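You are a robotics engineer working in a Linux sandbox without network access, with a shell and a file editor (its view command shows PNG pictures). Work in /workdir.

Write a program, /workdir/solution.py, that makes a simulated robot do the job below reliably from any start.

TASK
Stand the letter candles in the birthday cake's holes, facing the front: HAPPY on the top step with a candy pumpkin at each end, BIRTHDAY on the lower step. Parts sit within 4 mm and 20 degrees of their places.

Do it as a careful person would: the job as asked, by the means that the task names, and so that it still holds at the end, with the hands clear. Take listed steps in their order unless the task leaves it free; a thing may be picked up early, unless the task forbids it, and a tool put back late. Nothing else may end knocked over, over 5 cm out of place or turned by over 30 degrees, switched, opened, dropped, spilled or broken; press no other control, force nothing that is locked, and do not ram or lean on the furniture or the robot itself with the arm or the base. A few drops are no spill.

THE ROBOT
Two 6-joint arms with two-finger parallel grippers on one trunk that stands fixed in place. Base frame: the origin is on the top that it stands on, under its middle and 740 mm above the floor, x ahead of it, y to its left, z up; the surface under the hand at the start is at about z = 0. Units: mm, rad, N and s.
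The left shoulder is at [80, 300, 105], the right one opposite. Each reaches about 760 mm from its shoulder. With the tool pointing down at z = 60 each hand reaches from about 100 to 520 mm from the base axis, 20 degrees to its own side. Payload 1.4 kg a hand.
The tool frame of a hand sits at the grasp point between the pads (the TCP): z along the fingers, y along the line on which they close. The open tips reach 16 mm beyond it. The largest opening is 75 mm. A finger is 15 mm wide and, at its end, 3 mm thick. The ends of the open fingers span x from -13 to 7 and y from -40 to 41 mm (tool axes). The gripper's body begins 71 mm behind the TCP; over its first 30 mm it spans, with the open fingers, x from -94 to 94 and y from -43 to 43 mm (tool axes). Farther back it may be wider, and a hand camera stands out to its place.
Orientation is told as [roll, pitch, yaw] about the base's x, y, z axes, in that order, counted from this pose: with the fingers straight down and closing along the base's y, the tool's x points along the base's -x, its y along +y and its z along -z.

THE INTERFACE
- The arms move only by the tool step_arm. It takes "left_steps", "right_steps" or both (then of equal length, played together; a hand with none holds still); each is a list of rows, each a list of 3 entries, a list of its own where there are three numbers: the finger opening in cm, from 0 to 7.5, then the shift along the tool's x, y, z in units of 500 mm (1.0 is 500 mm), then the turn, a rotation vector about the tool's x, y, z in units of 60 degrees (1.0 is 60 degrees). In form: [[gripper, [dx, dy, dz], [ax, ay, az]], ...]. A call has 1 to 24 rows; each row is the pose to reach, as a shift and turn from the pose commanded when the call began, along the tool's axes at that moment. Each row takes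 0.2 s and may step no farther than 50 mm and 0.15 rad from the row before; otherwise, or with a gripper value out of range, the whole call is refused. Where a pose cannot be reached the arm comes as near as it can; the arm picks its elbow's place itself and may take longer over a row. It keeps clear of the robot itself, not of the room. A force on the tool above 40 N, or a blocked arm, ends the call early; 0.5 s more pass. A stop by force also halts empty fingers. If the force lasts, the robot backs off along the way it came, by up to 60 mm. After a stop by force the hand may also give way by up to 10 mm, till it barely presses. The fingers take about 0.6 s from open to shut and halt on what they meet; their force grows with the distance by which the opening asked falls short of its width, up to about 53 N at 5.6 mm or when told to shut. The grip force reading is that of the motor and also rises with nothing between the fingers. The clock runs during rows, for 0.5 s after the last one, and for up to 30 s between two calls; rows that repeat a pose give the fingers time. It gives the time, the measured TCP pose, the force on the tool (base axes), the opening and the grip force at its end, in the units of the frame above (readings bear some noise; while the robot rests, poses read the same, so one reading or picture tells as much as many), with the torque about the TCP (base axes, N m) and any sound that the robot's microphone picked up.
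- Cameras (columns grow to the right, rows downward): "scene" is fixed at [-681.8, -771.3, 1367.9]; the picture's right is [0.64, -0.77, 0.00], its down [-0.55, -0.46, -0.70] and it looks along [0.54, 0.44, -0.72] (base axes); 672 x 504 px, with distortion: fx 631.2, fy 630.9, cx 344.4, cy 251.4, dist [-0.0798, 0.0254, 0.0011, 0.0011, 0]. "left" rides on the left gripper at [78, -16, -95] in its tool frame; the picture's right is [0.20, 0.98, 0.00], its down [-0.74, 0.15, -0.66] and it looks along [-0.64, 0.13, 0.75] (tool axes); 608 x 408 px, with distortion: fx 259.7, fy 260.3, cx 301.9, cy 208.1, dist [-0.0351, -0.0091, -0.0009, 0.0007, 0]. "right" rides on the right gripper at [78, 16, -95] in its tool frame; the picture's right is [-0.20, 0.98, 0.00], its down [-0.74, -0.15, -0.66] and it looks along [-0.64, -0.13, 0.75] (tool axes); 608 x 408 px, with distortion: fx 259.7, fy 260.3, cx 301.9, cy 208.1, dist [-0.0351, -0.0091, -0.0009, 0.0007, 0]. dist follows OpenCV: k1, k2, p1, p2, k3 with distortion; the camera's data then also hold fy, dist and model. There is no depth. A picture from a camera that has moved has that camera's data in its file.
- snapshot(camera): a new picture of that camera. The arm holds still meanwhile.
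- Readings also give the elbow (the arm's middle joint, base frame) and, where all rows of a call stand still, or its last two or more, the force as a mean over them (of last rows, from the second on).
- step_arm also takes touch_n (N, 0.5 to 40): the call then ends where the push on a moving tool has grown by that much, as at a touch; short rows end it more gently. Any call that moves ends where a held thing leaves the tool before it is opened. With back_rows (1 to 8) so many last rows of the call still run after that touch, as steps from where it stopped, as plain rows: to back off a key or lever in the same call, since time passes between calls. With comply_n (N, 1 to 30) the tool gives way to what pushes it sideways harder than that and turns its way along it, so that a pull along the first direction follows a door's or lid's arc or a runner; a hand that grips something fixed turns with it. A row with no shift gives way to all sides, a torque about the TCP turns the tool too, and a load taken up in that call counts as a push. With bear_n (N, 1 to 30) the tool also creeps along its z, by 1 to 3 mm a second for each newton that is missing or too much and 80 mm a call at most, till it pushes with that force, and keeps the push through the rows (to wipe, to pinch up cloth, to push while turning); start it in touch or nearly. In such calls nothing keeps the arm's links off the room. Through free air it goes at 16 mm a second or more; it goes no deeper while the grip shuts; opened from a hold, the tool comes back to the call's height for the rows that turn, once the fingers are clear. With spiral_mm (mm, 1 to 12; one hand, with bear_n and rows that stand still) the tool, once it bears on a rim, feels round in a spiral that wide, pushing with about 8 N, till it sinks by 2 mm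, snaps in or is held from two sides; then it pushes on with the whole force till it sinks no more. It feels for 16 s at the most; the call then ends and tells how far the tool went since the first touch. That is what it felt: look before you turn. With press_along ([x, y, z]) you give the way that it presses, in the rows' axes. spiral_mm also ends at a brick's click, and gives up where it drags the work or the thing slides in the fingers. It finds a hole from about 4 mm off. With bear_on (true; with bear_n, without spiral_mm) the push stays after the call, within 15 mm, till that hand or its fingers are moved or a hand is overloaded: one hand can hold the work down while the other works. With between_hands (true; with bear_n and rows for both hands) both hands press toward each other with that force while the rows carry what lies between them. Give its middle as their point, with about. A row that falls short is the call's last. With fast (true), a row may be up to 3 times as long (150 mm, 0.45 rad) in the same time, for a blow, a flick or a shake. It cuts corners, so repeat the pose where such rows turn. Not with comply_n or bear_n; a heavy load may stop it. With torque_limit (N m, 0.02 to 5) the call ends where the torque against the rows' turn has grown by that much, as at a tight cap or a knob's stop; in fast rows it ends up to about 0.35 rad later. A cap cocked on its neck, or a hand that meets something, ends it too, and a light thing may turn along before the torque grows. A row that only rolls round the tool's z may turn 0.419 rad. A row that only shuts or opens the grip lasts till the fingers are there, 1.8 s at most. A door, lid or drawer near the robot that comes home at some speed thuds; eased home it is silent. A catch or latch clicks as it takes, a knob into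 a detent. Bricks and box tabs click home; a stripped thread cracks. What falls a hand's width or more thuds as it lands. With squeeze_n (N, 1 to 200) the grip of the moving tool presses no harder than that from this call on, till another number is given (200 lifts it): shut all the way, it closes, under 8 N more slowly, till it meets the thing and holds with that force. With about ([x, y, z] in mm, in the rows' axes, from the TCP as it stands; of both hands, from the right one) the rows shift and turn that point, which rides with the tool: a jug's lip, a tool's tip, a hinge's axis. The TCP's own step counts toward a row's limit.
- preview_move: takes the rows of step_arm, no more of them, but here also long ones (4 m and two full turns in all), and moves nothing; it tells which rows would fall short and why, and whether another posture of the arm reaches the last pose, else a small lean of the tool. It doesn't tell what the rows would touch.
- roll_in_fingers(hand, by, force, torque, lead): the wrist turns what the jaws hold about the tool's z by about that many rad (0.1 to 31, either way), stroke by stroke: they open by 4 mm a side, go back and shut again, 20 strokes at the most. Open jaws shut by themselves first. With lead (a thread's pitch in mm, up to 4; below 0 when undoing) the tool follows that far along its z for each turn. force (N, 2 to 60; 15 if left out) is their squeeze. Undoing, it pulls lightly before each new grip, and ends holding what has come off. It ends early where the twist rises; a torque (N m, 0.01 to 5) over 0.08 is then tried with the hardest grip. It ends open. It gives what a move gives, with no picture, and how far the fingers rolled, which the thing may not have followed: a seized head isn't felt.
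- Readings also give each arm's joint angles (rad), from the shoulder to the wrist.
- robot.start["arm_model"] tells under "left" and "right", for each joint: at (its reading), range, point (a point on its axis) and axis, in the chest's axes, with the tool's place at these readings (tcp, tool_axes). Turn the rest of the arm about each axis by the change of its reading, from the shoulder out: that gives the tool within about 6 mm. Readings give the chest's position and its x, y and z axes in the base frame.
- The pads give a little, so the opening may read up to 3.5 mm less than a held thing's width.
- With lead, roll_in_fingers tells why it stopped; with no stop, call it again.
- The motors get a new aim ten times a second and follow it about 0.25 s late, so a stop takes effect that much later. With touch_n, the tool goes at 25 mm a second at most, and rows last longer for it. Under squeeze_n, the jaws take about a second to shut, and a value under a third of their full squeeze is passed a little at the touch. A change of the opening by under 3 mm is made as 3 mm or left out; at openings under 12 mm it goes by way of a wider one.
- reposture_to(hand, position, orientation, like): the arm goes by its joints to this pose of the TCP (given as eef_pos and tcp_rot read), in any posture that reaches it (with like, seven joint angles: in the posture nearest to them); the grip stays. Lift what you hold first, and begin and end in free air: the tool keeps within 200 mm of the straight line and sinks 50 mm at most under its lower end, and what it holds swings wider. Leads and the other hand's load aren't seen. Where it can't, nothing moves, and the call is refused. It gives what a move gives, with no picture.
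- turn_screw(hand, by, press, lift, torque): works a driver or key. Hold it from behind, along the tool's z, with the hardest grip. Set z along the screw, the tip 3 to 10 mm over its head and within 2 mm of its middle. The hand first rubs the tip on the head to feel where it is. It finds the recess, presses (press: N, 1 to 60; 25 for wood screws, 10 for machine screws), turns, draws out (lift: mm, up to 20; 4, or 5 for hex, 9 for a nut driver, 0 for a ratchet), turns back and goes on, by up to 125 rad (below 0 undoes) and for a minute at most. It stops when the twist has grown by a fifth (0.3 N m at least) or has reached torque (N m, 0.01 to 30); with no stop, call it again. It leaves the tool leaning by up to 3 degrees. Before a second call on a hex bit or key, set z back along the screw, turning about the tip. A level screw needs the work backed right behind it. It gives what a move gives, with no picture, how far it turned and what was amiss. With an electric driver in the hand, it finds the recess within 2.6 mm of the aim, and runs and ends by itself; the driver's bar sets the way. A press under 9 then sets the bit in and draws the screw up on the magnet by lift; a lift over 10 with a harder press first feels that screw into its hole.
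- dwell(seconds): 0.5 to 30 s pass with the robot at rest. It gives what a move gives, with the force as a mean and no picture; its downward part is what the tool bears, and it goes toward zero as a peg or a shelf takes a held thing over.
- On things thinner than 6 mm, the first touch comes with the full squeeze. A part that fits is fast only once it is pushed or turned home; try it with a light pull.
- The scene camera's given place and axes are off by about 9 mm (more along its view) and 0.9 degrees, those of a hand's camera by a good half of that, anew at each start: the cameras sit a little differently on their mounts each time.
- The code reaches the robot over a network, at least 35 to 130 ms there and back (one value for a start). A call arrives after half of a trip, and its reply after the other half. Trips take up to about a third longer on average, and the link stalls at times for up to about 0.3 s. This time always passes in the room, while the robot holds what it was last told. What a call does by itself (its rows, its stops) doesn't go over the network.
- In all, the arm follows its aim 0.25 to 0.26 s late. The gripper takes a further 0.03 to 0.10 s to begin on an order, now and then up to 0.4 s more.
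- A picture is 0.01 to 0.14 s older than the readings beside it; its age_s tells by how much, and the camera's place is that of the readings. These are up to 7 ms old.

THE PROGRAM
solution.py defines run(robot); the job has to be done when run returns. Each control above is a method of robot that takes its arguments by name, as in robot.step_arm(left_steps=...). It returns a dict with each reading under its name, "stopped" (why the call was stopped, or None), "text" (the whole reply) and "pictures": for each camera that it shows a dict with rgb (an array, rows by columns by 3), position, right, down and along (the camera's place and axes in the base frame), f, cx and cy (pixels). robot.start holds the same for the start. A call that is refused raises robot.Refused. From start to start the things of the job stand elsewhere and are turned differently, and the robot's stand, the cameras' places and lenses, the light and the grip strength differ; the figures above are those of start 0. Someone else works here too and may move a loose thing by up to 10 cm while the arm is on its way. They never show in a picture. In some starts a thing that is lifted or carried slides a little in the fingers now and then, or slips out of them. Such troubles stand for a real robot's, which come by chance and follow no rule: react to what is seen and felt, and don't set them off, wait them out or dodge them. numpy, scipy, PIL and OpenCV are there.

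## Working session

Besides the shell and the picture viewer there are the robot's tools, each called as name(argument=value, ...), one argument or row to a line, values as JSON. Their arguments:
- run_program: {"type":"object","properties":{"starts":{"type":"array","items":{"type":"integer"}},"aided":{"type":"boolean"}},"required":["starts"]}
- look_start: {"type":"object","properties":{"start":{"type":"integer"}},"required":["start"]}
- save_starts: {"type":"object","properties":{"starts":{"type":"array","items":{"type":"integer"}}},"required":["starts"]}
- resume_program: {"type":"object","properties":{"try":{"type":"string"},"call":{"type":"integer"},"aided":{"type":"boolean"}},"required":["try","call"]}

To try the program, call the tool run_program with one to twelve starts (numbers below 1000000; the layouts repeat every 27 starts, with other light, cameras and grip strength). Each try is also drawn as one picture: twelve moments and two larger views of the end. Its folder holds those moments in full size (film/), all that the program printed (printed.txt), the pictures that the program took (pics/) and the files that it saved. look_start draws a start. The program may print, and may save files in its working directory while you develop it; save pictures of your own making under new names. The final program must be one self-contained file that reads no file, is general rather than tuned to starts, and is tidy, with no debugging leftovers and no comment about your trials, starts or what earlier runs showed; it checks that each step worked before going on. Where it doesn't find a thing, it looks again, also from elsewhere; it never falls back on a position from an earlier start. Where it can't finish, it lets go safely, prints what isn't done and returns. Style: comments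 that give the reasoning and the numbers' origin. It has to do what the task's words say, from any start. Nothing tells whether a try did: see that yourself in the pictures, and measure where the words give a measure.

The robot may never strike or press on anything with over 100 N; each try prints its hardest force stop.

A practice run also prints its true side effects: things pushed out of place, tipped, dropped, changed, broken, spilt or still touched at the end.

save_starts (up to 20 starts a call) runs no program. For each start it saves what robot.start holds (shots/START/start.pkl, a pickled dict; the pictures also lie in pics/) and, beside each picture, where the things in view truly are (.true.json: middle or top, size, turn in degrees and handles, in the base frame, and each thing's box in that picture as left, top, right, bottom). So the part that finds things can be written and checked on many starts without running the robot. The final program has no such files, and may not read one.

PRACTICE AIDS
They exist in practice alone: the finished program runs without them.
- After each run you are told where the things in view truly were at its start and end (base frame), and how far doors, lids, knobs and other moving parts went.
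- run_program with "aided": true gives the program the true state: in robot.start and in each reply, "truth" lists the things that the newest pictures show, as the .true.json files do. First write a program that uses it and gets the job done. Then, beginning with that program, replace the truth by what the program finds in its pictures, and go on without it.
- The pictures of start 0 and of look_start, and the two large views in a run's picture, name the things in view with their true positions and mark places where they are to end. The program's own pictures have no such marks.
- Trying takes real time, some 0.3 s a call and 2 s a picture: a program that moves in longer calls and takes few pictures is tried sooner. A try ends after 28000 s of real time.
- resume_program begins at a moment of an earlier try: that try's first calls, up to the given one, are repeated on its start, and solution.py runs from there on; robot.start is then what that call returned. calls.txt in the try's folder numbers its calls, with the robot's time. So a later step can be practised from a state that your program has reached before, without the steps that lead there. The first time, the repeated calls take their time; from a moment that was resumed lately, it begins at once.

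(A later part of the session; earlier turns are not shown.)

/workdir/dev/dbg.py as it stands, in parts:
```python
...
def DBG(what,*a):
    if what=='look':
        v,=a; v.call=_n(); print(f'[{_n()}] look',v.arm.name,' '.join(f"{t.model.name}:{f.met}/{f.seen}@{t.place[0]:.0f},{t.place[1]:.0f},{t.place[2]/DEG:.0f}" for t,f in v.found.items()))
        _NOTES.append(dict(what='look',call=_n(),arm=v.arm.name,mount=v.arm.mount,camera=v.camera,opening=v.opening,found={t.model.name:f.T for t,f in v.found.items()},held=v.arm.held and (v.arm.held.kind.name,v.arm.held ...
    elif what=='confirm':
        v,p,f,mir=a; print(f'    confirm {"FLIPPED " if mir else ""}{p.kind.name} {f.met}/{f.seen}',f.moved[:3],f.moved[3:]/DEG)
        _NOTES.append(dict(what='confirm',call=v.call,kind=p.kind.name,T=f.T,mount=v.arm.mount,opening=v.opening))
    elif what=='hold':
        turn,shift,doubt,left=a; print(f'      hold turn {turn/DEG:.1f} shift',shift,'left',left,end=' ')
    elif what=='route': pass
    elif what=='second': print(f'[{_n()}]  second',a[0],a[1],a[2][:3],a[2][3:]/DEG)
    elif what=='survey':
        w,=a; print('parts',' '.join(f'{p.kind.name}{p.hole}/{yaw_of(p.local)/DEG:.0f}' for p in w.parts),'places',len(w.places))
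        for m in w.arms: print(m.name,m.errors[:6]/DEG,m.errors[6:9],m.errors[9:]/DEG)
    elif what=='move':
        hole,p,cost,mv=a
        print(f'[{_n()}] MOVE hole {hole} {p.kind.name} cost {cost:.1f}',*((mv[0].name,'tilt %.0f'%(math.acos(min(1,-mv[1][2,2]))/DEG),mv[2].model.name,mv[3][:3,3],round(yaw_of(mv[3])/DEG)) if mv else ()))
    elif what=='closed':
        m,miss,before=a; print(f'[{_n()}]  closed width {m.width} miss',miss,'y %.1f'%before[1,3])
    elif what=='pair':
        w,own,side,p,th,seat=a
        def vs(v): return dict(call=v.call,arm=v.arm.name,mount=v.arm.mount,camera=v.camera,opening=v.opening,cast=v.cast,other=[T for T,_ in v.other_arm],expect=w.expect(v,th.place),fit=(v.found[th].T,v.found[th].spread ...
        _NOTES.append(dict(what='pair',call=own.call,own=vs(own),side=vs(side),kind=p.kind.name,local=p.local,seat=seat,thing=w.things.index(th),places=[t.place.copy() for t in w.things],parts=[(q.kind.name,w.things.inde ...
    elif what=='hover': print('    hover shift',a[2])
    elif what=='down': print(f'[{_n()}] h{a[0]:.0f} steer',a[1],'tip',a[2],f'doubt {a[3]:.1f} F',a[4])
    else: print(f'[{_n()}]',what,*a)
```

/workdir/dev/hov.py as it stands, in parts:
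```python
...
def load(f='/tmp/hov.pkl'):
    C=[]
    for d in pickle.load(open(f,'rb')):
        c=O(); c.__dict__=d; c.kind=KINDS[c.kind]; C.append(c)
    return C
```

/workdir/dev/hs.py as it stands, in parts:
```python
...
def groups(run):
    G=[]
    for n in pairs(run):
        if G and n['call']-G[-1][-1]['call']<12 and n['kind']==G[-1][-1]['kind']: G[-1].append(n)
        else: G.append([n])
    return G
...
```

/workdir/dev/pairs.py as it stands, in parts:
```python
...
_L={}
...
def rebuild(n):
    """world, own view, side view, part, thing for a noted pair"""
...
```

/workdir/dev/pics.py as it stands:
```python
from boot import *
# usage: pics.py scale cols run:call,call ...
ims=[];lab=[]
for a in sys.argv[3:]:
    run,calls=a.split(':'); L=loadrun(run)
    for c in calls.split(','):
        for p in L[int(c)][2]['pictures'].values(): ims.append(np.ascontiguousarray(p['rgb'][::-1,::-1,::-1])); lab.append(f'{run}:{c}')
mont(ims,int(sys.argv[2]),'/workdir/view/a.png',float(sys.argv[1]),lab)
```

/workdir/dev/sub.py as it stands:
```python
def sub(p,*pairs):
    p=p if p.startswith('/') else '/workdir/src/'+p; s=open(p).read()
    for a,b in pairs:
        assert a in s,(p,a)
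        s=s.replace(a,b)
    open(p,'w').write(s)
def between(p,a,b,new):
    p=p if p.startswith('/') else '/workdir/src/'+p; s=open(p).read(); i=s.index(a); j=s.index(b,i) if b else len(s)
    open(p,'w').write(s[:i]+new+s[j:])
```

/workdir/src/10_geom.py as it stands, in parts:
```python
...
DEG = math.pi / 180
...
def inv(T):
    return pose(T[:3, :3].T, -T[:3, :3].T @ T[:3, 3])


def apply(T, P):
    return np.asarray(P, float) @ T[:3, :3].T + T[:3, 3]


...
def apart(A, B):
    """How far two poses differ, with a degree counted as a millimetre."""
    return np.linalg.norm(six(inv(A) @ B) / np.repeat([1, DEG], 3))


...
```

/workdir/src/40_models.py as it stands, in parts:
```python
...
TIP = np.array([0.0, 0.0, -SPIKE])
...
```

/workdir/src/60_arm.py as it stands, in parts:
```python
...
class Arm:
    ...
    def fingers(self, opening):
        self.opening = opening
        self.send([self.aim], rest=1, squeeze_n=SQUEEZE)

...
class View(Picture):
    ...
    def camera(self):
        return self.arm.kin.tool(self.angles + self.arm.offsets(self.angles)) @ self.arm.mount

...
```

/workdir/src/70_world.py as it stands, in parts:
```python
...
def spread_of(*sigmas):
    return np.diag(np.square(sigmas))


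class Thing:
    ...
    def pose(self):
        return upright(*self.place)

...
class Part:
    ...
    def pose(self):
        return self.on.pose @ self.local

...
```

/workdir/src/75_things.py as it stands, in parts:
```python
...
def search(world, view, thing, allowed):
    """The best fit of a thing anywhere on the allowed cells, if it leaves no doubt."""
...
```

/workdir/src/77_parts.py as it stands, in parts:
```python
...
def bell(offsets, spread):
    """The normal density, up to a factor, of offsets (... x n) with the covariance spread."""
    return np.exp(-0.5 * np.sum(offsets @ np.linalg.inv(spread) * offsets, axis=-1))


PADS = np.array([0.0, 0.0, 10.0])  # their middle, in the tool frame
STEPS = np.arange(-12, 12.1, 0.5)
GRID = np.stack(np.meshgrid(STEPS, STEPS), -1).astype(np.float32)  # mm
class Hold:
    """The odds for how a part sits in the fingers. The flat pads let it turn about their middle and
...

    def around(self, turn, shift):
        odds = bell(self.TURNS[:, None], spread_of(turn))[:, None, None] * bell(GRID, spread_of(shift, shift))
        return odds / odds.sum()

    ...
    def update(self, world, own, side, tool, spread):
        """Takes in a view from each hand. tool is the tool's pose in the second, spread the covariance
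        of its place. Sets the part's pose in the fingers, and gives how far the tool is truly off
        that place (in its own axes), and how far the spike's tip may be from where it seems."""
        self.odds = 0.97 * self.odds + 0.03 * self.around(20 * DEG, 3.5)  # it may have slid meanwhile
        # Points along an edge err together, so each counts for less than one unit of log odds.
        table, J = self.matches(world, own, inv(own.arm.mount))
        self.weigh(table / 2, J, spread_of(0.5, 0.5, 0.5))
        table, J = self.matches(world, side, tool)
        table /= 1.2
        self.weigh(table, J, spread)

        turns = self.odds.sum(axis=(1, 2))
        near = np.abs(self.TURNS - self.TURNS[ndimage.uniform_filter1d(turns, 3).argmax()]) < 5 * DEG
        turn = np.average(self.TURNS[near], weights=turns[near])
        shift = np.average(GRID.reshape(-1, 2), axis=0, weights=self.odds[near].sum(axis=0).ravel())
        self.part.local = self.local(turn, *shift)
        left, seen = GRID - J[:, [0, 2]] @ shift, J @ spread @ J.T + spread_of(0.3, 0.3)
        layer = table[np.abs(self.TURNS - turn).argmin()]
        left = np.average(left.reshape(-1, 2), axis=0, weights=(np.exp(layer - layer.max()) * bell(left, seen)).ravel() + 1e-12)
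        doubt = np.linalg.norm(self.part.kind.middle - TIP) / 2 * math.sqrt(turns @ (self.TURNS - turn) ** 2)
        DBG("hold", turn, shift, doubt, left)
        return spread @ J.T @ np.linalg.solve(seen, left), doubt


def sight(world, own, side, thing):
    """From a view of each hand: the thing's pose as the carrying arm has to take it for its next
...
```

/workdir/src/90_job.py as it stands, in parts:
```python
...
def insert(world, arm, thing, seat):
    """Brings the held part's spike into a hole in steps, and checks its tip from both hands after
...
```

```bash
cd /workdir/dev; cat > sh.py <<'E'
import pickle,sys,numpy as np
np.set_printoptions(precision=1,suppress=True,linewidth=200)
run=sys.argv[1]; a,b=map(int,sys.argv[2:4]); L=pickle.load(open(f'/workdir/runs/{run}/log.pkl','rb'))
for i in range(a,b+1):
    n,k,r=L[i]
    if n=='snapshot': print(i,n,k); continue
    h='left' if 'left_steps' in k or k.get('hand')=='left' else 'right'
    rows=k.get(h+'_steps')
    print(i,n[:4],h[0],r['time_s'],r[h+'_eef_pos'],np.degrees(r[h+'_tcp_rot']),'F',r[h+'_force'],'w',r[h+'_width'],r[h+'_finger_force'],*((len(rows),np.array(rows[-1][1])*500,np.array(rows[-1][2])*60) if rows else ()),(r['stopped'] or '')[:60], r.get('sound') or '')
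E
python sh.py 024_start134 467 481; python pics.py 1 3 024_start134:468,481,494
```

```text
467 step l 726.9 [317.3, 248.5, 93.4] [ -2.3 -21.  -84.7] F [1.4, 1.0, 2.1] w 23.9 0.2 2 [ 4.3 -0.1 10.4] [ 0.1  0.  -0. ]  
468 snapshot {'camera': 'left'}
469 step l 728.3 [318.6, 247.8, 91.2] [ -2.8 -20.9 -84.6] F [-5.1, 0.7, -1.3] w 23.9 0.1 2 [-0.7  0.3  1.4] [ 0.8 -0.2  0.9]  
470 step l 729.5 [316.8, 248.3, 77.6] [ -3.3 -21.  -84.9] F [-0.5, 0.6, 3.0] w 23.9 0.0 3 [ 5.2  0.1 13.6] [ 0.2 -0.1  0.4]  
471 step l 730.5 [317.8, 248.1, 65.9] [ -3.3 -21.  -85. ] F [-0.2, 0.2, 1.6] w 23.9 0.1 2 [3.4 0.9 9.8] [-0.1 -0.1  0.3]  
472 step l 731.5 [318.2, 247.6, 62.5] [ -2.8 -21.2 -85.6] F [-0.3, 0.0, 1.5] w 23.9 0.0 2 [1.3 0.  4.2] [-0.1 -0.1  0.2]  
473 step l 732.5 [317.5, 247.4, 56.8] [ -2.8 -21.2 -85.7] F [-1.0, -0.6, 2.6] w 23.9 0.1 2 [ 2.  -0.2  5. ] [ 0. -0. -0.]  
474 step l 734.4 [317.5, 247.1, 56.7] [ -2.8 -21.2 -85.8] F [0.4, 0.7, 3.7] w 8.7 36.0 2 [0. 0. 0.] [0. 0. 0.]  
475 step l 735.4 [318.4, 247.1, 59.6] [ -2.7 -21.2 -85.8] F [-2.2, 0.4, -3.3] w 8.7 35.7 2 [-1.8 -0.1 -4.8] [-0. -0. -0.]  
476 step l 736.4 [318.1, 247.0, 65.2] [ -2.7 -21.2 -85.8] F [-0.1, 0.9, -2.6] w 8.7 36.3 2 [-2.1 -0.7 -6.1] [ 0.  -0.  -0.1]  
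477 step l 737.9 [317.6, 249.9, 79.3] [ -2.5 -21.  -85.7] F [-3.6, -0.6, -1.7] w 8.7 19.3 2 [ -3.8  -0.6 -10.4] [ 0.  -0.  -0.1] stopped in row 2 (left hand): the force on the tool passed i 
478 repo l 738.7 [317.3, 249.9, 79.3] [ -2.5 -21.  -85.7] F [0.0, 0.4, -0.8] w 8.7 18.9  
479 step l 742.1 [235.1, 429.3, 211.7] [ 15.7   0.9 -60.4] F [0.1, -0.2, -0.5] w 8.7 18.8 13 [ 126.6  -76.8 -189.1] [-22.6  25.3 -22. ]  
480 step l 745.1 [244.5, 151.5, 219.0] [  2.1 -22.2 -92.4] F [-2.3, 2.5, -4.9] w 8.7 19.2 11 [-248.2 -120.9  -49.9] [ 20.4 -28.2  26.8]  
481 snapshot {'camera': 'left'}
```

View /workdir/view/a.png

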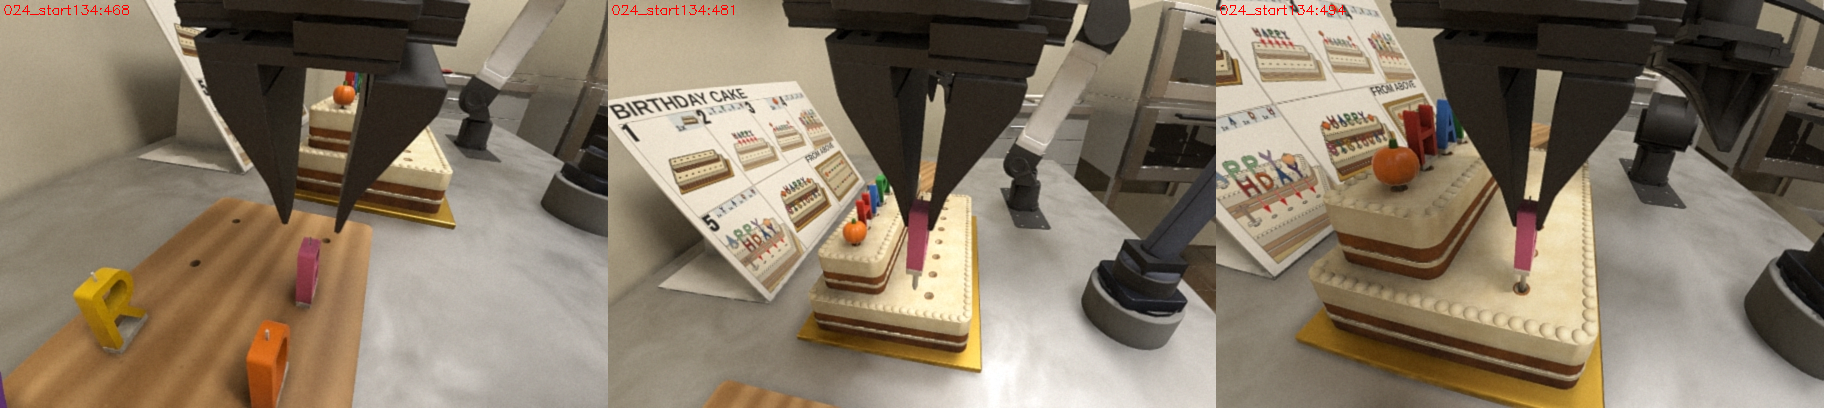

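```bash
cd /workdir/dev; cat > sl.py <<'E'
import re,sys,glob,numpy as np,pickle
for d in sorted(sum((glob.glob(f'/workdir/runs/{a}*') for a in sys.argv[1:]),[])):
    out=[];last=None;n=0
    for l in open(d+'/printed.txt'):
        m=re.search(r'hold turn (\S+) shift \[\s*(\S+)\s+(\S+)\s*\].*\[(\d+)\] h(\S+)',l)
        if m: last=(int(m[4]),float(m[1]),float(m[2]),float(m[3]))
        elif 'MOVE' in l and last:
            n+=1
            if abs(last[1])>6 or np.hypot(*last[2:])>3.5: out.append(last)
            last=None
    print(d[-12:],n,out)
E
python sl.py 024 022_start8[78] 021; cd ../runs;  grep -n -B14 -A3 "can't reach\|out of sight" 024_start134/printed.txt | cut -c1-170
```

```text
/021_start11 21 [(190, -0.7, 2.5, -3.0), (337, -3.0, 2.0, -2.9), (454, -1.5, 3.2, -1.8), (951, -0.4, 1.5, -3.7), (1008, -1.4, 1.4, -4.4), (1154, 1.0, -1.9, -5.4), (1346, -1.5, 1.8, -3.6)]
/021_start15 16 [(127, -0.6, 2.5, -2.8), (365, -1.4, 2.4, -3.7), (916, -3.9, 2.4, -3.2)]
/021_start16 15 [(81, -1.5, 1.5, -3.2), (139, -2.9, 0.8, -4.1)]
/021_start17 15 []
/021_start18 16 [(141, -3.0, 3.3, -3.7), (504, -3.7, 1.8, -3.1)]
/021_start20 16 [(133, -1.4, 1.5, -3.2), (487, -7.5, 1.0, -9.2)]
/021_start21 21 [(1488, 3.0, 1.2, -3.6)]
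/021_start22 15 []
/021_start23 16 [(205, -0.8, 2.3, -3.6)]
/021_start24 16 [(836, 0.7, 3.2, -2.1)]
s/021_start5 16 [(481, 1.0, -1.0, -5.6), (952, -1.5, 5.0, 5.8)]
s/021_start8 17 []
/022_start87 20 [(81, 1.5, 2.3, -3.5)]
/022_start88 15 [(353, -1.6, 2.9, -2.8), (882, -1.4, 2.1, -3.0), (947, -2.3, 1.6, -3.5)]
024_start108 14 [(87, -1.5, 2.0, -2.9)]
024_start109 8 []
024_start110 15 [(156, -1.5, 1.8, -3.2)]
024_start111 16 [(86, -1.5, 1.3, -3.3)]
024_start112 19 []
024_start117 18 [(550, 0.1, 3.3, 2.5), (743, -1.6, 2.2, -2.9)]
024_start118 16 [(164, -1.7, 1.8, -3.6)]
024_start120 18 [(82, 0.7, 2.4, -3.9), (1025, -1.5, 2.0, -3.1)]
024_start133 16 [(912, -1.3, 2.8, -3.7), (978, -1.5, 1.4, -4.6), (1108, 3.3, 3.5, -2.9)]
024_start134 17 [(78, -1.4, 2.0, -3.1), (326, 0.1, 2.2, -2.9), (514, -1.5, 1.4, 12.0)]
400-    confirm Y 66/74 [ 0.5 -0.  -0.5] [-0.1  0.3 -0.6]
401-[961]  closed width 8.7 miss [-0.8  0.2  0.1] y -0.5
402-[971] look left 
403-[972] watch 343.1783567130685 [ 100.  -469.4  222.9]
404-[973] look right cake:91/92@282,-79,-95 block:78/100@309,-409,66
405-[984] look left 
406-[985] look right cake:77/78@282,-80,-95 block:73/100@309,-409,66
407-      hold turn -0.4 shift [-1.5 -2.6] left [0.3 0.8] [985] h12 steer [-0.6  0.3  0.7] tip [ 0.   3.1 16.1] doubt 0.9 F -4.3
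408-[988] look left 
409-[989] look right cake:73/78@282,-80,-95 block:77/100@309,-409,66
410-      hold turn -2.1 shift [-0.8 -2.5] left [ 0.8 -0.5] [989] h5 steer [-0.1 -0.   0. ] tip [0.5 0.6 3.4] doubt 0.7 F -0.2
411-[998] look left 
412-[999] look right cake:72/79@282,-80,-95 block:75/100@309,-409,66
413-      hold turn -3.3 shift [ 0.2 -2.5] left [ 1.7 -0.4] [999] h-2 steer [ 0.6 -1.3 -0.8] tip [-2.3 -1.   0.6] doubt 0.7 F -1.7
414:Trying again: the left arm can't reach
415-[1002] MOVE hole 14 Y cost 27.6 left tilt 23 block [-84.  40.  28.] 150
416-[1004] look left block:74/83@371,262,86 cake:65/68@282,-80,-95
417-[1005] watch 391.0909538364015 [ 434.3 -152.8  200.7]
418-[1006] look right block:84/143@371,262,86
419-[1014] look left block:53/65@371,262,86
420-[1015] look right block:74/130@371,262,86
421-      hold turn -2.1 shift [ 0.6 -2.8] left [-1.2 -0.2] [1015] h12 steer [-0.8 -0.3  0.4] tip [-1.9  0.6 10.8] doubt 0.6 F -1.7
422-[1018] look left block:54/66@371,262,86
423-[1019] look right block:73/129@371,262,86
424-      hold turn -1.0 shift [ 0.7 -2.8] left [-1.6  0.2] [1019] h5 steer [-0.3  0.4  0.2] tip [-1.5  0.3  5.3] doubt 0.6 F 1.9
425-[1024] look left block:53/66@370,262,86
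426-[1025] look right 
427:Trying again: the block is out of sight
428-[1027] MOVE hole 14 Y cost 34.3 left tilt 25 cake [119. -44.  62.] 30
429-[1029] look left cake:42/42@282,-80,-95
430-[1030] watch 342.9499580863297 [ 100.  -469.4  222.9]
```

```bash
cd /workdir/dev; cat hs4.py; echo ----; cat hs.py
```

```text
from hs import *
import pairs as PP
# posterior spread of the tip over the hole, for the last pair before each descent
def do(run):
    out=[]
    for g in groups(run):
        if len(g)<2: continue
        n=g[-2]; w,own,side,part,th=rebuild(n)
        guess,spread=w.expect(own,th.place)
        near,far=own.found.get(th) or fit_thing(w,own,th,guess,spread+LOOSE),side.found[th]
        here,first=(near.T,near.spread) if near.share>0.5 else (guess,spread+LOOSE)
        tool=inv(own.arm.mount@here); tip=apply(part.local,TIP)
        lever=adjoint(inv(tool@pose(p=tip)))[:3]; R=tool[:3,:3]
        A=R@lever@first@lever.T@R.T; B=R@lever@far.spread@lever.T@R.T
        P=apply(tool,tip); eye=inv(far.T)[:3,3]; d=(P-eye)/np.linalg.norm(P-eye); J=np.linalg.svd(d[None])[2][1:]
        S=A+np.eye(3); post=S-S@J.T@np.linalg.solve(J@(S+B)@J.T+0.09*np.eye(2),J@S)
        sd=lambda C:np.sqrt(np.linalg.eigvalsh(C[:2,:2])[-1])
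        out.append((sd(post),run[4:],n['call'],n['kind'][:2],round(n['seat'][0,3]),'own %.1f side %.1f'%(sd(A),np.sqrt(np.linalg.eigvalsh(J@B@J.T)[-1])),th in own.found,near.met,near.seen,(eye-P).round()))
    PP._L.clear(); return out
O=sum(map(do,sys.argv[1:]),[]); O.sort(key=lambda o:-o[0]); print(np.percentile([o[0] for o in O],[10,50,90,100]))
for o in O[:14]: print('%.2f'%o[0],*o[1:])
----
from pairs import *
# reruns the sighting over the noted pairs of an insertion and draws the result
def groups(run):
    G=[]
    for n in pairs(run):
        if G and n['call']-G[-1][-1]['call']<12 and n['kind']==G[-1][-1]['kind']: G[-1].append(n)
        else: G.append([n])
    return G
def rerun(g,refit=False):
    hold=None; out=[]
    for n in g:
        w,own,side,part,th=rebuild(n)
        if hold is None: hold=Hold(part)
        else: part.local=hold.part.local; hold.part=part
        own.arm.hold=hold
        base,doubt=sight(w,own,side,th)
        X=inv(base)@own.camera@inv(own.arm.mount)@part.local
        out.append((n,w,own,side,part,th,X,doubt,truth_rel(n,part)))
    return out
if __name__=='__main__':
    ims=[];lab=[]
    for a in sys.argv[1:]:
        run,c=a.split(':'); g=[g for g in groups(run) if g[0]['call']-6<=int(c)<=g[-1]['call']+1][0]
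        for n,w,own,side,part,th,X,doubt,tr in rerun(g):
            T=side.pose_of(th); im,M=crop(side,apply(T@X,[0,0,-5]),30,7); ims.append(im.copy()); lab.append(str(side.call))
            def dot(P,col):
                for u in side.px(P): cv2.circle(im,tuple(np.round(M@[*u,1]).astype(int)),1,col,-1)
            for G in part_edges(side,T@X,part.kind.pieces+[(p,None) for p in part.kind.pale],[]): dot(apply(T@X,G[0]),(0,255,0))
            dot(apply(T,rings(th.model.holes,5.4)[0]),(255,0,0)); ims.append(im); lab.append('')
            print(side.call,'est',apply(X,[0,0,9])-n['seat'][:3,3],'true',tr and tr[0]-n['seat'][:3,3],'eye',apply(inv(T),[0,0,0])-n['seat'][:3,3],doubt)
    mont(ims[0::2]+ims[1::2],len(ims)//2,'/workdir/view/a.png',1,lab[0::2]+lab[1::2])
```

```bash
cd /workdir/runs; cut -c1-250 019_start1/printed.txt | grep -v '^ *$' | tail -22; echo; cut -c1-250 020_start1/printed.txt | grep -v '^ *$' | tail -12; grep -n "pumpkin" 024_start109/printed.txt | cut -c1-150 | head -30
```

```text
[6] look left 
[8] look left 
[10] look left cake:185/198@375,27,-87
[12] look left cake:165/185@374,28,-86
[15] look right block:63/68@402,-311,95
[17] look right cake:148/153@379,31,-85 block:63/64@401,-300,97
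[19] look right cake:200/226@378,29,-85 block:54/54@399,-302,97
[21] look right cake:171/207@379,28,-86 block:52/53@399,-304,97 block:67/77@367,374,103
[24] look left block:57/57@367,374,103
[27] look right block:58/58@399,-304,97
parts A7/-177 D6/-173 P4/-172 B5/180 pumpkinNone/105 Y3/-163 R2/-164 A0/170 H6/172 T7/-172 P1/175 I0/171 H2/174 Y3/-168 pumpkin4/60 places 3
left [ 0.2 -0.3  0.1  1.3  0.4 -0.9] [ 3.2 -0.9  2.1] [-0.6  0.2 -0.1  0.6 -0.1  0.1]
right [ 1.6  0.1 -0.8 -0.1 -2.1 -1. ] [ 1.5 -2.4  0.7] [-0.6  0.3  0.1  0.2  0.1  0.5]
[30] look left block:39/39@367,374,103
    confirm pumpkin 65/69 [ 7.3  0.4 -0. ] [-0.5 -0.5  0. ]
[35] look left block:45/48@366,374,103
    confirm pumpkin 66/71 [ 0.2 -1.1  0.2] [-0.  -0.2 -0. ]
[43]  closed width 24.8 miss [-0.5  0.4  0.5] y -0.7
the left arm was stopped: stopped in row 2 (left hand): the held thing left the tool; the commanded pose is now the measured one
[49] look left 
calls 50 real 196 cpu 40

(4, 1, 0) 128.7 [423.4, 362.5, 51.4] [-1.4, -0.2, 13.3] 24.4  [('candy pu', [423.0, 353.0, 30.0], 45.0, 0), ('letter b', [369.0, 337.0, 37.0], -60.0, 0), ('letter r', [430.0, 413.0, 37.0], -42.0, 0)]
(4, 1, 0) 131.7 [425.4, 366.2, 51.9] [-1.8, 4.1, 7.4] 24.4  [('candy pu', [425.0, 356.0, 30.0], 47.0, 0), ('letter b', [371.0, 338.0, 37.0], -60.0, 0), ('letter r', [430.0, 416.0, 37.0], -38.0, 0)]
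d 142.4 [429.1, 366.9, 51.4] [-0.1, 3.1, 9.8] 23.1  [('candy pu', [429.0, 353.0, 31.0], 49.0, 0), ('letter b', [376.0, 333.0, 37.0], -59.0, 0), ('letter r', [432.0, 413.0, 37.0], -33.0, 0)]
(0, 0, 4) 144.2 [430.9, 362.8, 53.3] [0.0, 0.7, 5.6] 0.0 stopped in row 6 (le [('candy pu', [426.0, 340.0, 30.0], 48.0, 0), ('letter b', [373.0, 320.0, 37.0], -58.0, 0), ('letter r', [430.0, 400.0, 37.0], -32.0, 0)]
(0, 0, 4) 146.0 [431.2, 363.2, 55.8] [0.0, 0.2, -1.6] 0.0  [('candy pu', [426.0, 339.0, 30.0], 48.0, 1), ('letter b', [372.0, 320.0, 37.0], -58.0, 0), ('letter r', [430.0, 400.0, 37.0], -32.0, 0)]
(0, 0, 4) 147.9 [432.4, 363.7, 60.6] [-2.0, -0.6, -2.2] 0.0  [('candy pu', [426.0, 339.0, 30.0], 48.0, 1), ('letter b', [372.0, 320.0, 37.0], -58.0, 0), ('letter r', [430.0, 400.0, 37.0], -32.0, 0)]
(0, 0, 4) 149.7 [432.6, 364.0, 63.8] [-1.7, -0.5, -2.2] 0.0  [('candy pu', [426.0, 339.0, 30.0], 48.0, 1), ('letter b', [372.0, 320.0, 37.0], -58.0, 0), ('letter r', [430.0, 400.0, 37.0], -32.0, 0)]
(0, 0, 4) 151.5 [431.5, 363.8, 67.0] [0.8, -0.8, -3.0] 0.0  [('candy pu', [426.0, 339.0, 30.0], 48.0, 1), ('letter b', [372.0, 320.0, 37.0], -58.0, 0), ('letter r', [430.0, 400.0, 37.0], -32.0, 0)]
(0, 0, 4) 153.4 [430.9, 363.8, 71.0] [1.9, 1.0, -3.6] 0.0  [('candy pu', [426.0, 339.0, 30.0], 48.0, 1), ('letter b', [372.0, 320.0, 37.0], -58.0, 0), ('letter r', [430.0, 400.0, 37.0], -32.0, 0)]
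(0, 0, 4) 155.2 [431.9, 363.2, 75.2] [1.4, 0.9, -2.4] 0.0  [('candy pu', [425.0, 339.0, 30.0], 48.0, 1), ('letter b', [372.0, 320.0, 37.0], -58.0, 0), ('letter r', [430.0, 400.0, 37.0], -32.0, 0)]
(0, 0, 4) 157.1 [431.7, 363.0, 78.5] [-1.3, 0.5, -3.0] 0.0  [('candy pu', [425.0, 339.0, 30.0], 48.0, 1), ('letter b', [372.0, 320.0, 37.0], -58.0, 0), ('letter r', [430.0, 400.0, 37.0], -32.0, 0)]
calls 20 real 148 cpu 1
11:parts A7/-178 B5/-178 P4/-171 D6/-174 Y3/-163 R2/-162 A0/172 pumpkinNone/90 H6/172 T7/-173 P1/175 H2/173 I0/174 Y3/-169 pumpkin4/60 places 3
190:[453] MOVE hole 0 pumpkin cost 36.9 left tilt 20 cake [-102.   42.  108.] -90
192:    confirm pumpkin 8/72 [ 4.8 -0.4 -0. ] [0.  0.1 0. ]
193:Trying again: the pumpkin does not show where it stood
197:parts A7/-178 B5/-178 P3/1 D6/-174 Y3/-163 R2/-162 A2/3 H1/2 T7/-173 P4/-3 H2/173 I0/174 Y5/-10 pumpkin4/60 pumpkinNone/0 places 3
200:[465] MOVE hole 0 pumpkin cost 35.3 left tilt 20 cake [-102.   42.  108.] 0
202:    confirm pumpkin 65/69 [ 0.  -0.2  0.3] [ 0.9 -1.  -0. ]
204:    confirm pumpkin 64/70 [ 0.9 -0.1 -0.1] [0.7 0.3 0. ]
206:Trying again: the pumpkin has slipped out of the fingers
210:parts A7/-178 B5/-178 P3/1 D6/-174 Y3/-163 R2/-162 A2/3 H1/2 T7/-173 P4/-3 H2/173 I0/174 Y5/-10 pumpkin4/60 pumpkinNone/0 places 4
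213:[498] MOVE hole 0 pumpkin cost 35.9 left tilt 20 cake [-102.   42.  108.] 30
215:    confirm pumpkin 68/71 [ 0.9 -0.3  0.4] [ 0.9 -1.3  0. ]
217:    confirm pumpkin 66/70 [-0.9 -0.1  0.2] [-0.1  0.7  0. ]
223:parts A7/-178 B5/-178 P3/1 D6/-174 Y3/-163 R2/-162 A2/3 H1/2 T7/-173 P4/-3 H2/173 I0/174 Y5/-10 pumpkin4/60 pumpkinNone/0 places 5
226:[530] MOVE hole 0 pumpkin cost 27.4 right tilt 14 cake [-17. -44.  62.] -30
228:    confirm pumpkin 66/69 [-0.3 -0.6  0.6] [0.  0.1 0. ]
230:    confirm pumpkin 65/71 [0.9 0.4 1.1] [-0.2  0.8  0. ]
259:    confirm pumpkin 67/68 [-0.9 -0.4  0.5] [ 1.2 -1.9 -0. ]
260:[611] MOVE hole 0 pumpkin cost 11.6 left tilt 20 cake [-102.   42.  108.] 0
262:    confirm pumpkin 58/70 [ 0.5  0.  -0.1] [0.2 0.  0. ]
264:    confirm pumpkin 53/70 [ 0.9  0.2 -1. ] [-0.3 -0.4  0. ]
287:    confirm pumpkin 60/67 [0.8 0.7 0.6] [-1.5  2.2 -0. ]
```

```bash
cd /workdir/dev; python sh.py 024_start109 473 484 | cut -c1-220; python sh.py 024_start109 508 520 | cut -c1-220;  python sh.py 019_start1 42 48 | cut -c1-220; head -12 ../runs/020_start1/printed.txt | cut -c1-220
```

```text
473 step l 752.8 [388.5, 344.9, 83.9] [ -0.7 -20.6 104.3] F [-0.9, 0.2, 3.0] w 40.7 0.1 2 [ 3.8 -0.2  9.4] [ 0.  -0.   0.1]  
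474 snapshot {'camera': 'left'}
475 step l 754.2 [389.6, 344.7, 82.0] [ -0.4 -20.7 104.2] F [-5.4, -0.1, -1.7] w 40.7 0.0 2 [0.2 0.2 0.3] [-0.6  0.1  0.3]  
476 step l 755.4 [388.0, 344.4, 69.5] [  0.1 -20.8 104. ] F [-0.6, -1.0, 2.8] w 40.7 0.0 3 [ 5.1  0.9 13.3] [-0.2  0.1  0.1]  
477 step l 756.4 [388.6, 344.9, 58.4] [  0.1 -20.8 104. ] F [-0.4, -0.4, 2.5] w 40.7 0.0 2 [ 3.8 -0.1 10.1] [0.  0.1 0.1]  
478 step l 757.4 [387.9, 344.7, 53.2] [  0.1 -20.7 103.4] F [1.0, 0.2, 1.9] w 40.7 0.0 2 [2.  0.3 4.7] [0.  0.1 0.1]  
479 step l 758.4 [387.7, 345.3, 49.6] [  0.1 -20.7 103.5] F [-0.2, -0.5, 2.3] w 40.7 0.0 2 [ 1.9 -0.1  4.6] [-0.1  0.1 -0.2]  
480 step l 759.4 [387.5, 345.6, 49.2] [  0.1 -20.7 103.5] F [0.1, -1.0, 2.7] w 40.7 0.0 2 [ 0.8 -0.1  0.6] [-0.   0.1 -0.1]  
481 step l 760.5 [388.1, 345.5, 48.1] [  0.1 -20.7 103.5] F [-0.6, -1.1, 2.4] w 40.7 0.2 2 [ 0.9 -0.2  0.3] [-0.   0.1 -0.1]  
482 step l 761.5 [387.7, 344.8, 47.8] [  0.2 -20.7 103.4] F [-0.3, -0.2, 3.2] w 40.7 0.1 2 [ 0.5  0.2 -0.3] [-0.   0.1 -0.1]  
483 step l 763.5 [388.4, 343.4, 46.5] [  0.3 -20.3 103.6] F [1.3, 0.4, 4.1] w 26.0 16.2 2 [0. 0. 0.] [0. 0. 0.]  
484 step l 765.2 [389.5, 344.0, 50.3] [  0.  -20.4 103.7] F [1.5, -1.2, -0.1] w 25.7 16.6 2 [-1.6 -0.2 -5. ] [-0.   0.1 -0.2]  
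508 step l 824.6 [392.4, 333.6, 82.5] [  0.  -20.9  74.4] F [-5.3, 0.4, -0.7] w 40.5 0.1 2 [ 1.2 -0.3  0. ] [0.3 0.4 0.2]  
509 step l 825.8 [393.1, 333.4, 69.0] [ -0.3 -20.9  74.4] F [0.2, -0.2, 2.0] w 40.5 0.1 3 [ 5.9  0.2 13. ] [0.2 0.2 0.1]  
510 step l 826.8 [391.4, 333.1, 58.9] [ -0.2 -20.9  74.4] F [-0.8, 0.8, 1.7] w 40.5 0.0 2 [4.4 0.7 9.2] [0.1 0.2 0. ]  
511 step l 827.8 [391.7, 331.5, 53.8] [ -0.3 -20.6  74.3] F [0.5, -0.9, 2.8] w 40.5 0.0 2 [ 2.2 -0.3  4.7] [0.1 0.2 0. ]  
512 step l 828.8 [392.2, 333.0, 50.2] [ -0.5 -20.6  74.5] F [-1.0, 0.2, 3.1] w 40.5 0.2 2 [1.3 0.2 4.9] [0.1 0.  0. ]  
513 step l 829.8 [392.4, 333.2, 49.7] [ -0.5 -20.6  74.5] F [-1.3, -0.6, 3.4] w 40.5 0.0 2 [0.8 0.1 0.7] [-0.   0.   0.1]  
514 step l 830.8 [391.4, 332.6, 47.9] [ -0.4 -20.5  74.4] F [0.1, 0.1, 2.0] w 40.5 0.0 2 [0.8 0.2 0.4] [-0.   0.   0.1]  
515 step l 832.8 [392.4, 331.4, 47.1] [ -0.2 -20.1  73.1] F [-6.8, -0.1, -0.9] w 26.0 16.4 2 [0. 0. 0.] [0. 0. 0.]  
516 step l 834.3 [395.2, 330.4, 52.2] [ -0.8 -20.   73.4] F [1.5, -0.9, -0.4] w 24.9 17.4 2 [-1.8 -0.3 -5.2] [ 0.  -0.   0.1]  
517 step l 835.3 [393.1, 330.6, 53.2] [ -0.8 -20.   73.8] F [5.7, -2.3, 11.1] w 24.9 15.7 2 [-0.8  2.3 -0.7] [-0.3 -0.2 -0.3]  
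518 step l 836.3 [391.2, 331.4, 55.9] [ -0.7 -19.8  74.1] F [1.9, 0.3, -8.5] w 24.6 12.4 2 [-2.6  1.  -4.7] [-0.2 -0.2 -0.2]  
519 step l 837.5 [391.0, 332.2, 69.3] [ -0.4 -20.8  74.1] F [0.3, 0.2, -3.1] w 15.4 0.1 2 [ -4.8  -0.3 -10.7] [-0.1 -0.3 -0.1] stopped in row 2 (left hand): the held thing left the tool;  
520 repo l 838.3 [389.9, 333.6, 70.4] [ -0.1 -21.1  74. ] F [-0.1, 0.9, 3.2] w 0.0 41.5  
42 step l 100.1 [394.5, 351.5, 48.1] [  0.  -14.2 -90.7] F [0.9, 0.0, 2.1] w 41.3 0.1 2 [ 0.5 -0.3 -0.4] [ 0.  0. -0.]  
43 step l 101.7 [394.7, 352.8, 49.2] [  0.  -13.8 -91.4] F [0.3, 2.6, 8.5] w 24.8 55.4 2 [0. 0. 0.] [0. 0. 0.]  
44 step l 102.8 [395.7, 352.8, 51.3] [  0.1 -14.1 -91.3] F [-7.0, 0.8, -5.7] w 24.4 54.1 2 [-1.1 -0.3 -5.2] [0. 0. 0.]  
45 step l 103.8 [396.3, 351.6, 57.8] [  0.3 -14.3 -90.9] F [1.1, 0.9, -2.0] w 25.0 53.8 2 [-2.1 -1.  -6.1] [ 0.  -0.  -0.2]  
46 step l 104.9 [396.4, 352.5, 60.0] [  0.5 -13.9 -91.3] F [1.9, 3.8, 0.2] w 23.8 54.5 2 [ 0.1 -1.4 -0.5] [ 0.1  0.1 -0. ]  
47 step l 106.0 [393.2, 352.9, 70.1] [  0.3 -13.6 -90.8] F [0.4, 0.2, 0.4] w 0.0 26.5 2 [-2.6 -1.4 -8.8] [ 0.2 -0.1 -0.2] stopped in row 2 (left hand): the held thing left the tool;  
48 repo l 106.8 [393.4, 353.1, 70.2] [  0.3 -13.5 -90.8] F [-0.4, 0.3, -0.2] w 0.0 26.9  
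s 101.7 [394.4, 352.8, 48.9] [0.2, 2.9, 8.9] 24.8  [('candy pu', [395.0, 349.0, 30.0], 43.0, 0), ('letter b', [339.0, 334.0, 37.0], -73.0, 0), ('letter r', [404.0, 408.0, 37.0], -66.0, 0)]
d 107.4 [396.9, 355.7, 50.3] [-1.3, 1.2, 9.2] 24.4  [('candy pu', [397.0, 351.0, 30.0], 45.0, 0), ('letter b', [343.0, 335.0, 37.0], -71.0, 0), ('letter r', [405.0, 411.0, 37.0], -62.0, 0)]
(4, 1, 0) 110.4 [399.2, 357.4, 50.7] [0.7, 3.5, 9.6] 24.4  [('candy pu', [399.0, 352.0, 30.0], 45.0, 0), ('letter b', [345.0, 336.0, 37.0], -68.0, 0), ('letter r', [407.0, 412.0, 37.0], -59.0, 0)]
(4, 1, 0) 113.4 [402.1, 358.9, 49.6] [-1.6, 1.9, 9.7] 24.7  [('candy pu', [402.0, 352.0, 30.0], 45.0, 0), ('letter b', [348.0, 335.0, 37.0], -67.0, 0), ('letter r', [408.0, 412.0, 37.0], -56.0, 0)]
(4, 1, 0) 116.6 [406.5, 359.1, 50.3] [-1.4, 2.3, 8.0] 24.7  [('candy pu', [407.0, 351.0, 30.0], 45.0, 1), ('letter b', [352.0, 335.0, 37.0], -63.0, 0), ('letter r', [413.0, 411.0, 37.0], -53.0, 0)]
(4, 1, 0) 119.6 [410.6, 355.7, 50.5] [-1.5, 1.0, 5.8] 23.9  [('candy pu', [411.0, 347.0, 30.0], 44.0, 1), ('letter b', [357.0, 332.0, 37.0], -62.0, 0), ('letter r', [418.0, 407.0, 37.0], -51.0, 0)]
(4, 1, 0) 122.6 [413.9, 359.8, 50.1] [1.9, 0.4, 5.7] 23.9  [('candy pu', [414.0, 350.0, 30.0], 45.0, 1), ('letter b', [359.0, 334.0, 37.0], -61.0, 0), ('letter r', [420.0, 410.0, 37.0], -48.0, 0)]
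(4, 1, 0) 125.7 [419.1, 361.7, 50.7] [-3.6, 1.3, 7.3] 24.6  [('candy pu', [419.0, 352.0, 30.0], 46.0, 1), ('letter b', [364.0, 335.0, 37.0], -60.0, 0), ('letter r', [425.0, 412.0, 37.0], -45.0, 0)]
(4, 1, 0) 128.7 [423.4, 362.5, 51.4] [-1.4, -0.2, 13.3] 24.4  [('candy pu', [423.0, 353.0, 30.0], 45.0, 0), ('letter b', [369.0, 337.0, 37.0], -60.0, 0), ('letter r', [430.0, 413.0, 37.0], -42.0, 0)]
(4, 1, 0) 131.7 [425.4, 366.2, 51.9] [-1.8, 4.1, 7.4] 24.4  [('candy pu', [425.0, 356.0, 30.0], 47.0, 0), ('letter b', [371.0, 338.0, 37.0], -60.0, 0), ('letter r', [430.0, 416.0, 37.0], -38.0, 0)]
d 142.4 [429.1, 366.9, 51.4] [-0.1, 3.1, 9.8] 23.1  [('candy pu', [429.0, 353.0, 31.0], 49.0, 0), ('letter b', [376.0, 333.0, 37.0], -59.0, 0), ('letter r', [432.0, 413.0, 37.0], -33.0, 0)]
(0, 0, 4) 144.2 [430.9, 362.8, 53.3] [0.0, 0.7, 5.6] 0.0 stopped in row 6 (le [('candy pu', [426.0, 340.0, 30.0], 48.0, 0), ('letter b', [373.0, 320.0, 37.0], -58.0, 0), ('letter r', [430.0, 400.0, 37.0], -32.0, 0)]
```

```bash
cd /workdir/dev; sed -i 's/if mv else ()))/if mv else ())) if p else print("no route to",hole)/' dbg.py; cat pairs.py | head -50; cat > hs5.py <<'E'
from hs import *
import pairs as PP, boot
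# synthetic slides: the believed hold is moved up the fingers by d before the first pair of an insertion
rng=np.random.default_rng(1); rows=[]
for run in sys.argv[2:]:
    for g in groups(run)[::2]:
        if len(g)<3: continue
        def go(D,count):
            hold=None; out=[]
            for n in g[:count]:
                w,own,side,part,th=rebuild(n)
                if hold is None: part.local=D@part.local; hold=Hold(part)
                else: part.local=hold.part.local; hold.part=part
                own.arm.hold=hold; before=part.local
                base,doubt=sight(w,own,side,th)
                if apart(before,part.local)>7: hold=Hold(part)
                out.append(apply(inv(base)@own.camera@inv(own.arm.mount)@part.local,TIP))
            return np.array(out)
        t=time.process_time(); ref=go(np.eye(4),2); t=(time.process_time()-t)/2
        row=[]
        for d in eval(sys.argv[1]):
            e=go(pose(p=(-rng.uniform(0,0.35)*d,0,-d)),2)-ref; row+=list(np.linalg.norm(e,axis=1))
        rows.append(row); print(run[-3:],g[0]['call'],g[0]['kind'][:2],np.array(row).round(1),'%.1fs'%t,flush=True) if max(row[1::2])>2 else 0
    PP._L.clear()
R=np.array(rows); print(len(R),'%.1fs'%t); print(np.percentile(R,[50,80,90,100],axis=0))
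E
OMP_NUM_THREADS=1 timeout 560 python hs5.py "(6,12,17)" 024_start134 024_start120 024_start111
```

```text
from boot import *
import boot
_L={}
def LR(run):
    if run not in _L: _L[run]=loadrun(run)
    return _L[run]
def pairs(run): return [dict(n,run=run) for n in pickle.load(open(f'/workdir/runs/{run}/notes.pkl','rb')) if n['what']=='pair']
class PV(Picture):
    silhouette=View.silhouette
    def pose_of(s,t): return s.found[t].T if t in s.found else s.poses[t]
class Ob: pass
def rebuild(n):
    """world, own view, side view, part, thing for a noted pair"""
    L=LR(n['run']); w=World([Arm(R0(L[0][2]),h) for h in('left','right')])
    w.cake.place=n['places'][0]
    for p in n['places'][1:]: t=Thing(Block); t.place=p; t.inspected=True; w.blocks.append(t)
    w.parts=[Part(KINDS[k],w.things[i],l) for k,i,l in n['parts']]
    part=Part(KINDS[n['kind']],None,n['local']); w.parts.append(part); th=w.things[n['thing']]; out=[]
    for key in('own','side'):
        d=n[key]; v=PV(L[d['call']][2]['pictures'][d['arm']]); v.cast=d['cast']; v.camera=d['camera']; v.opening=d['opening']; v.call=d['call']
        v.arm=Ob(); v.arm.name=d['arm']; v.arm.mount=d['mount']; v.arm.held=part if key=='own' else None; v.arm.side=1 if d['arm']=='left' else -1; v.arm.other=Ob(); v.arm.other.held=None if key=='own' else part
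        shapes=[limb(264),limb(252),hand(0,-v.arm.side),CARRIED]; v.other_arm=list(zip(d['other'],shapes))
        v.poses=dict(zip(w.things,d['poses'])); v.found={}; v.expect=d['expect']
        if d['fit']: f=Ob(); f.T,f.spread=d['fit']; f.share=1; f.met=f.seen=0; v.found[th]=f
        out.append(v)
    w.expect=lambda v,p: v.expect
    return w,*out,part,th
def truth_rel(n,part):
    """true centre of the held part in the thing's frame, its tilt"""
    L=LR(n['run']); T=truth_of(L[n['side']['call']][2])+truth_of(L[n['own']['call']][2])
    if n['thing']: return None
    c=[t for t in T if 'cake' in t['name']]; nm='pumpkin' if part.kind is Pumpkin else f'letter {part.kind.name.lower()} '
    P=[t for t in T if nm in t['name']]
    if not c or not P: return None
    B=inv(upright(*c[0]['centre'][:2],c[0]['yaw']*DEG)); p=min(P,key=lambda p:np.linalg.norm(apply(B,p['centre'])[:2]-n['seat'][:2,3]))
    return apply(B,p['centre']),p['tilt']
def crop(v,P,half=45,k=4):
    u=v.px(P); up=v.px(P+v.camera[2,:3]*10)-u; ang=math.degrees(math.atan2(up[0],-up[1]))
    M=cv2.getRotationMatrix2D((float(u[0]),float(u[1])),ang,k); M[:,2]+=np.array([half*k,half*k])-u
    return cv2.warpAffine(v.rgb[...,::-1].astype(np.uint8),M,(2*half*k,2*half*k),flags=cv2.INTER_CUBIC),M
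if __name__=='__main__':
    ims=[];lab=[]
    for a in sys.argv[1:]:
        run,sl=a.split(':',1)
        for n in eval(f'pairs(run)[{sl}]'):
            w,own,side,part,th=rebuild(n)
            X=inv(own.pose_of(th))@inv(own.arm.mount)@part.local; P=apply(side.pose_of(th)@X,[0,0,2])
            ims.append(crop(side,P,42,3)[0]); lab.append(f"{run[-2:]}:{side.call} {n['kind'][:2]} {np.linalg.norm(P):.0f}")
    mont(ims,7,'/workdir/view/a.png',1,lab)
134 185 P [ 0.8  0.9  0.9  0.2 25.1 26.8] 1.9s
134 854 D [ 0.5  0.6  2.3  0.6 14.3 18.2] 1.9s
134 1042 Y [ 0.3  0.5  1.4  0.6 13.6 13.5] 1.9s
120 205 A [ 0.3  0.6  0.3  0.3 13.9  7.4] 1.7s
120 329 P [ 0.4  0.2  0.7  0.3 17.9  4.5] 1.9s
120 943 T [0.7 0.4 1.9 0.9 4.7 2. ] 1.8s
120 1208 Y [ 0.3  0.2  1.3  0.2 18.3  6.5] 1.8s
111 195 A [0.5 0.3 0.5 0.2 4.5 3.2] 2.0s
111 938 D [ 0.2  0.3  1.9  0.6 14.8  8.6] 2.6s
28 2.1s
[[ 0.47  0.36  0.86  0.31  4.22  0.95]
 [ 0.76  0.61  1.63  0.63 13.78  5.68]
 [ 0.86  0.75  1.88  0.96 15.76 10.05]
 [ 1.56  1.23  2.59  1.66 25.06 26.81]]
```

```bash
cd /workdir/dev; cat > /tmp/e3.py <<'E'
import sys; sys.path.insert(0,'/workdir/dev')
from sub import *
sub('77_parts.py',('STEPS = np.arange(-12, 12.1, 0.5)','STEPS = np.arange(-19, 19.1, 0.5)'),
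('''        self.odds = 0.97 * self.odds + 0.03 * self.around(20 * DEG, 3.5)  # it may have slid meanwhile
''','''        # It may have slid meanwhile: mostly a little, at times nearly out of the fingers.
        self.odds = 0.96 * self.odds + 0.03 * self.around(20 * DEG, 3.5) + 0.01 * self.around(10 * DEG, 5.0, 12.0)
'''),
('''    def around(self, turn, shift):
        odds = bell(self.TURNS[:, None], spread_of(turn))[:, None, None] * bell(GRID, spread_of(shift, shift))
''','''    def around(self, turn, shift, down=0.0):
        odds = np.multiply.outer(bell(self.TURNS[:, None], spread_of(turn)),
                                 bell(GRID - (0, down), spread_of(shift, shift)))
'''))
E
python /tmp/e3.py; (OMP_NUM_THREADS=1 timeout 570 python hs5.py "(12,17)" 024_start134 024_start120 > /tmp/o1.txt &  OMP_NUM_THREADS=1 timeout 570 python hs5.py "(12,17)" 024_start111 024_start112 > /tmp/o2.txt; wait); cat /tmp/o1.txt /tmp/o2.txt
```

```text
134 854 D [ 0.5  0.8 13.2  4.8] 2.8s
19 3.6s
[[ 0.52  0.27  2.35  0.54]
 [ 0.74  0.35  3.85  1.19]
 [ 0.82  0.48  4.61  1.56]
 [ 1.22  0.77 13.19  4.76]]
112 992 D [3.7 3.3 5.6 3.7] 4.0s
18 3.0s
[[0.73 0.42 1.05 0.31]
 [0.99 0.67 2.3  0.94]
 [1.41 0.81 3.81 1.29]
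 [3.74 3.35 5.56 3.66]]
```

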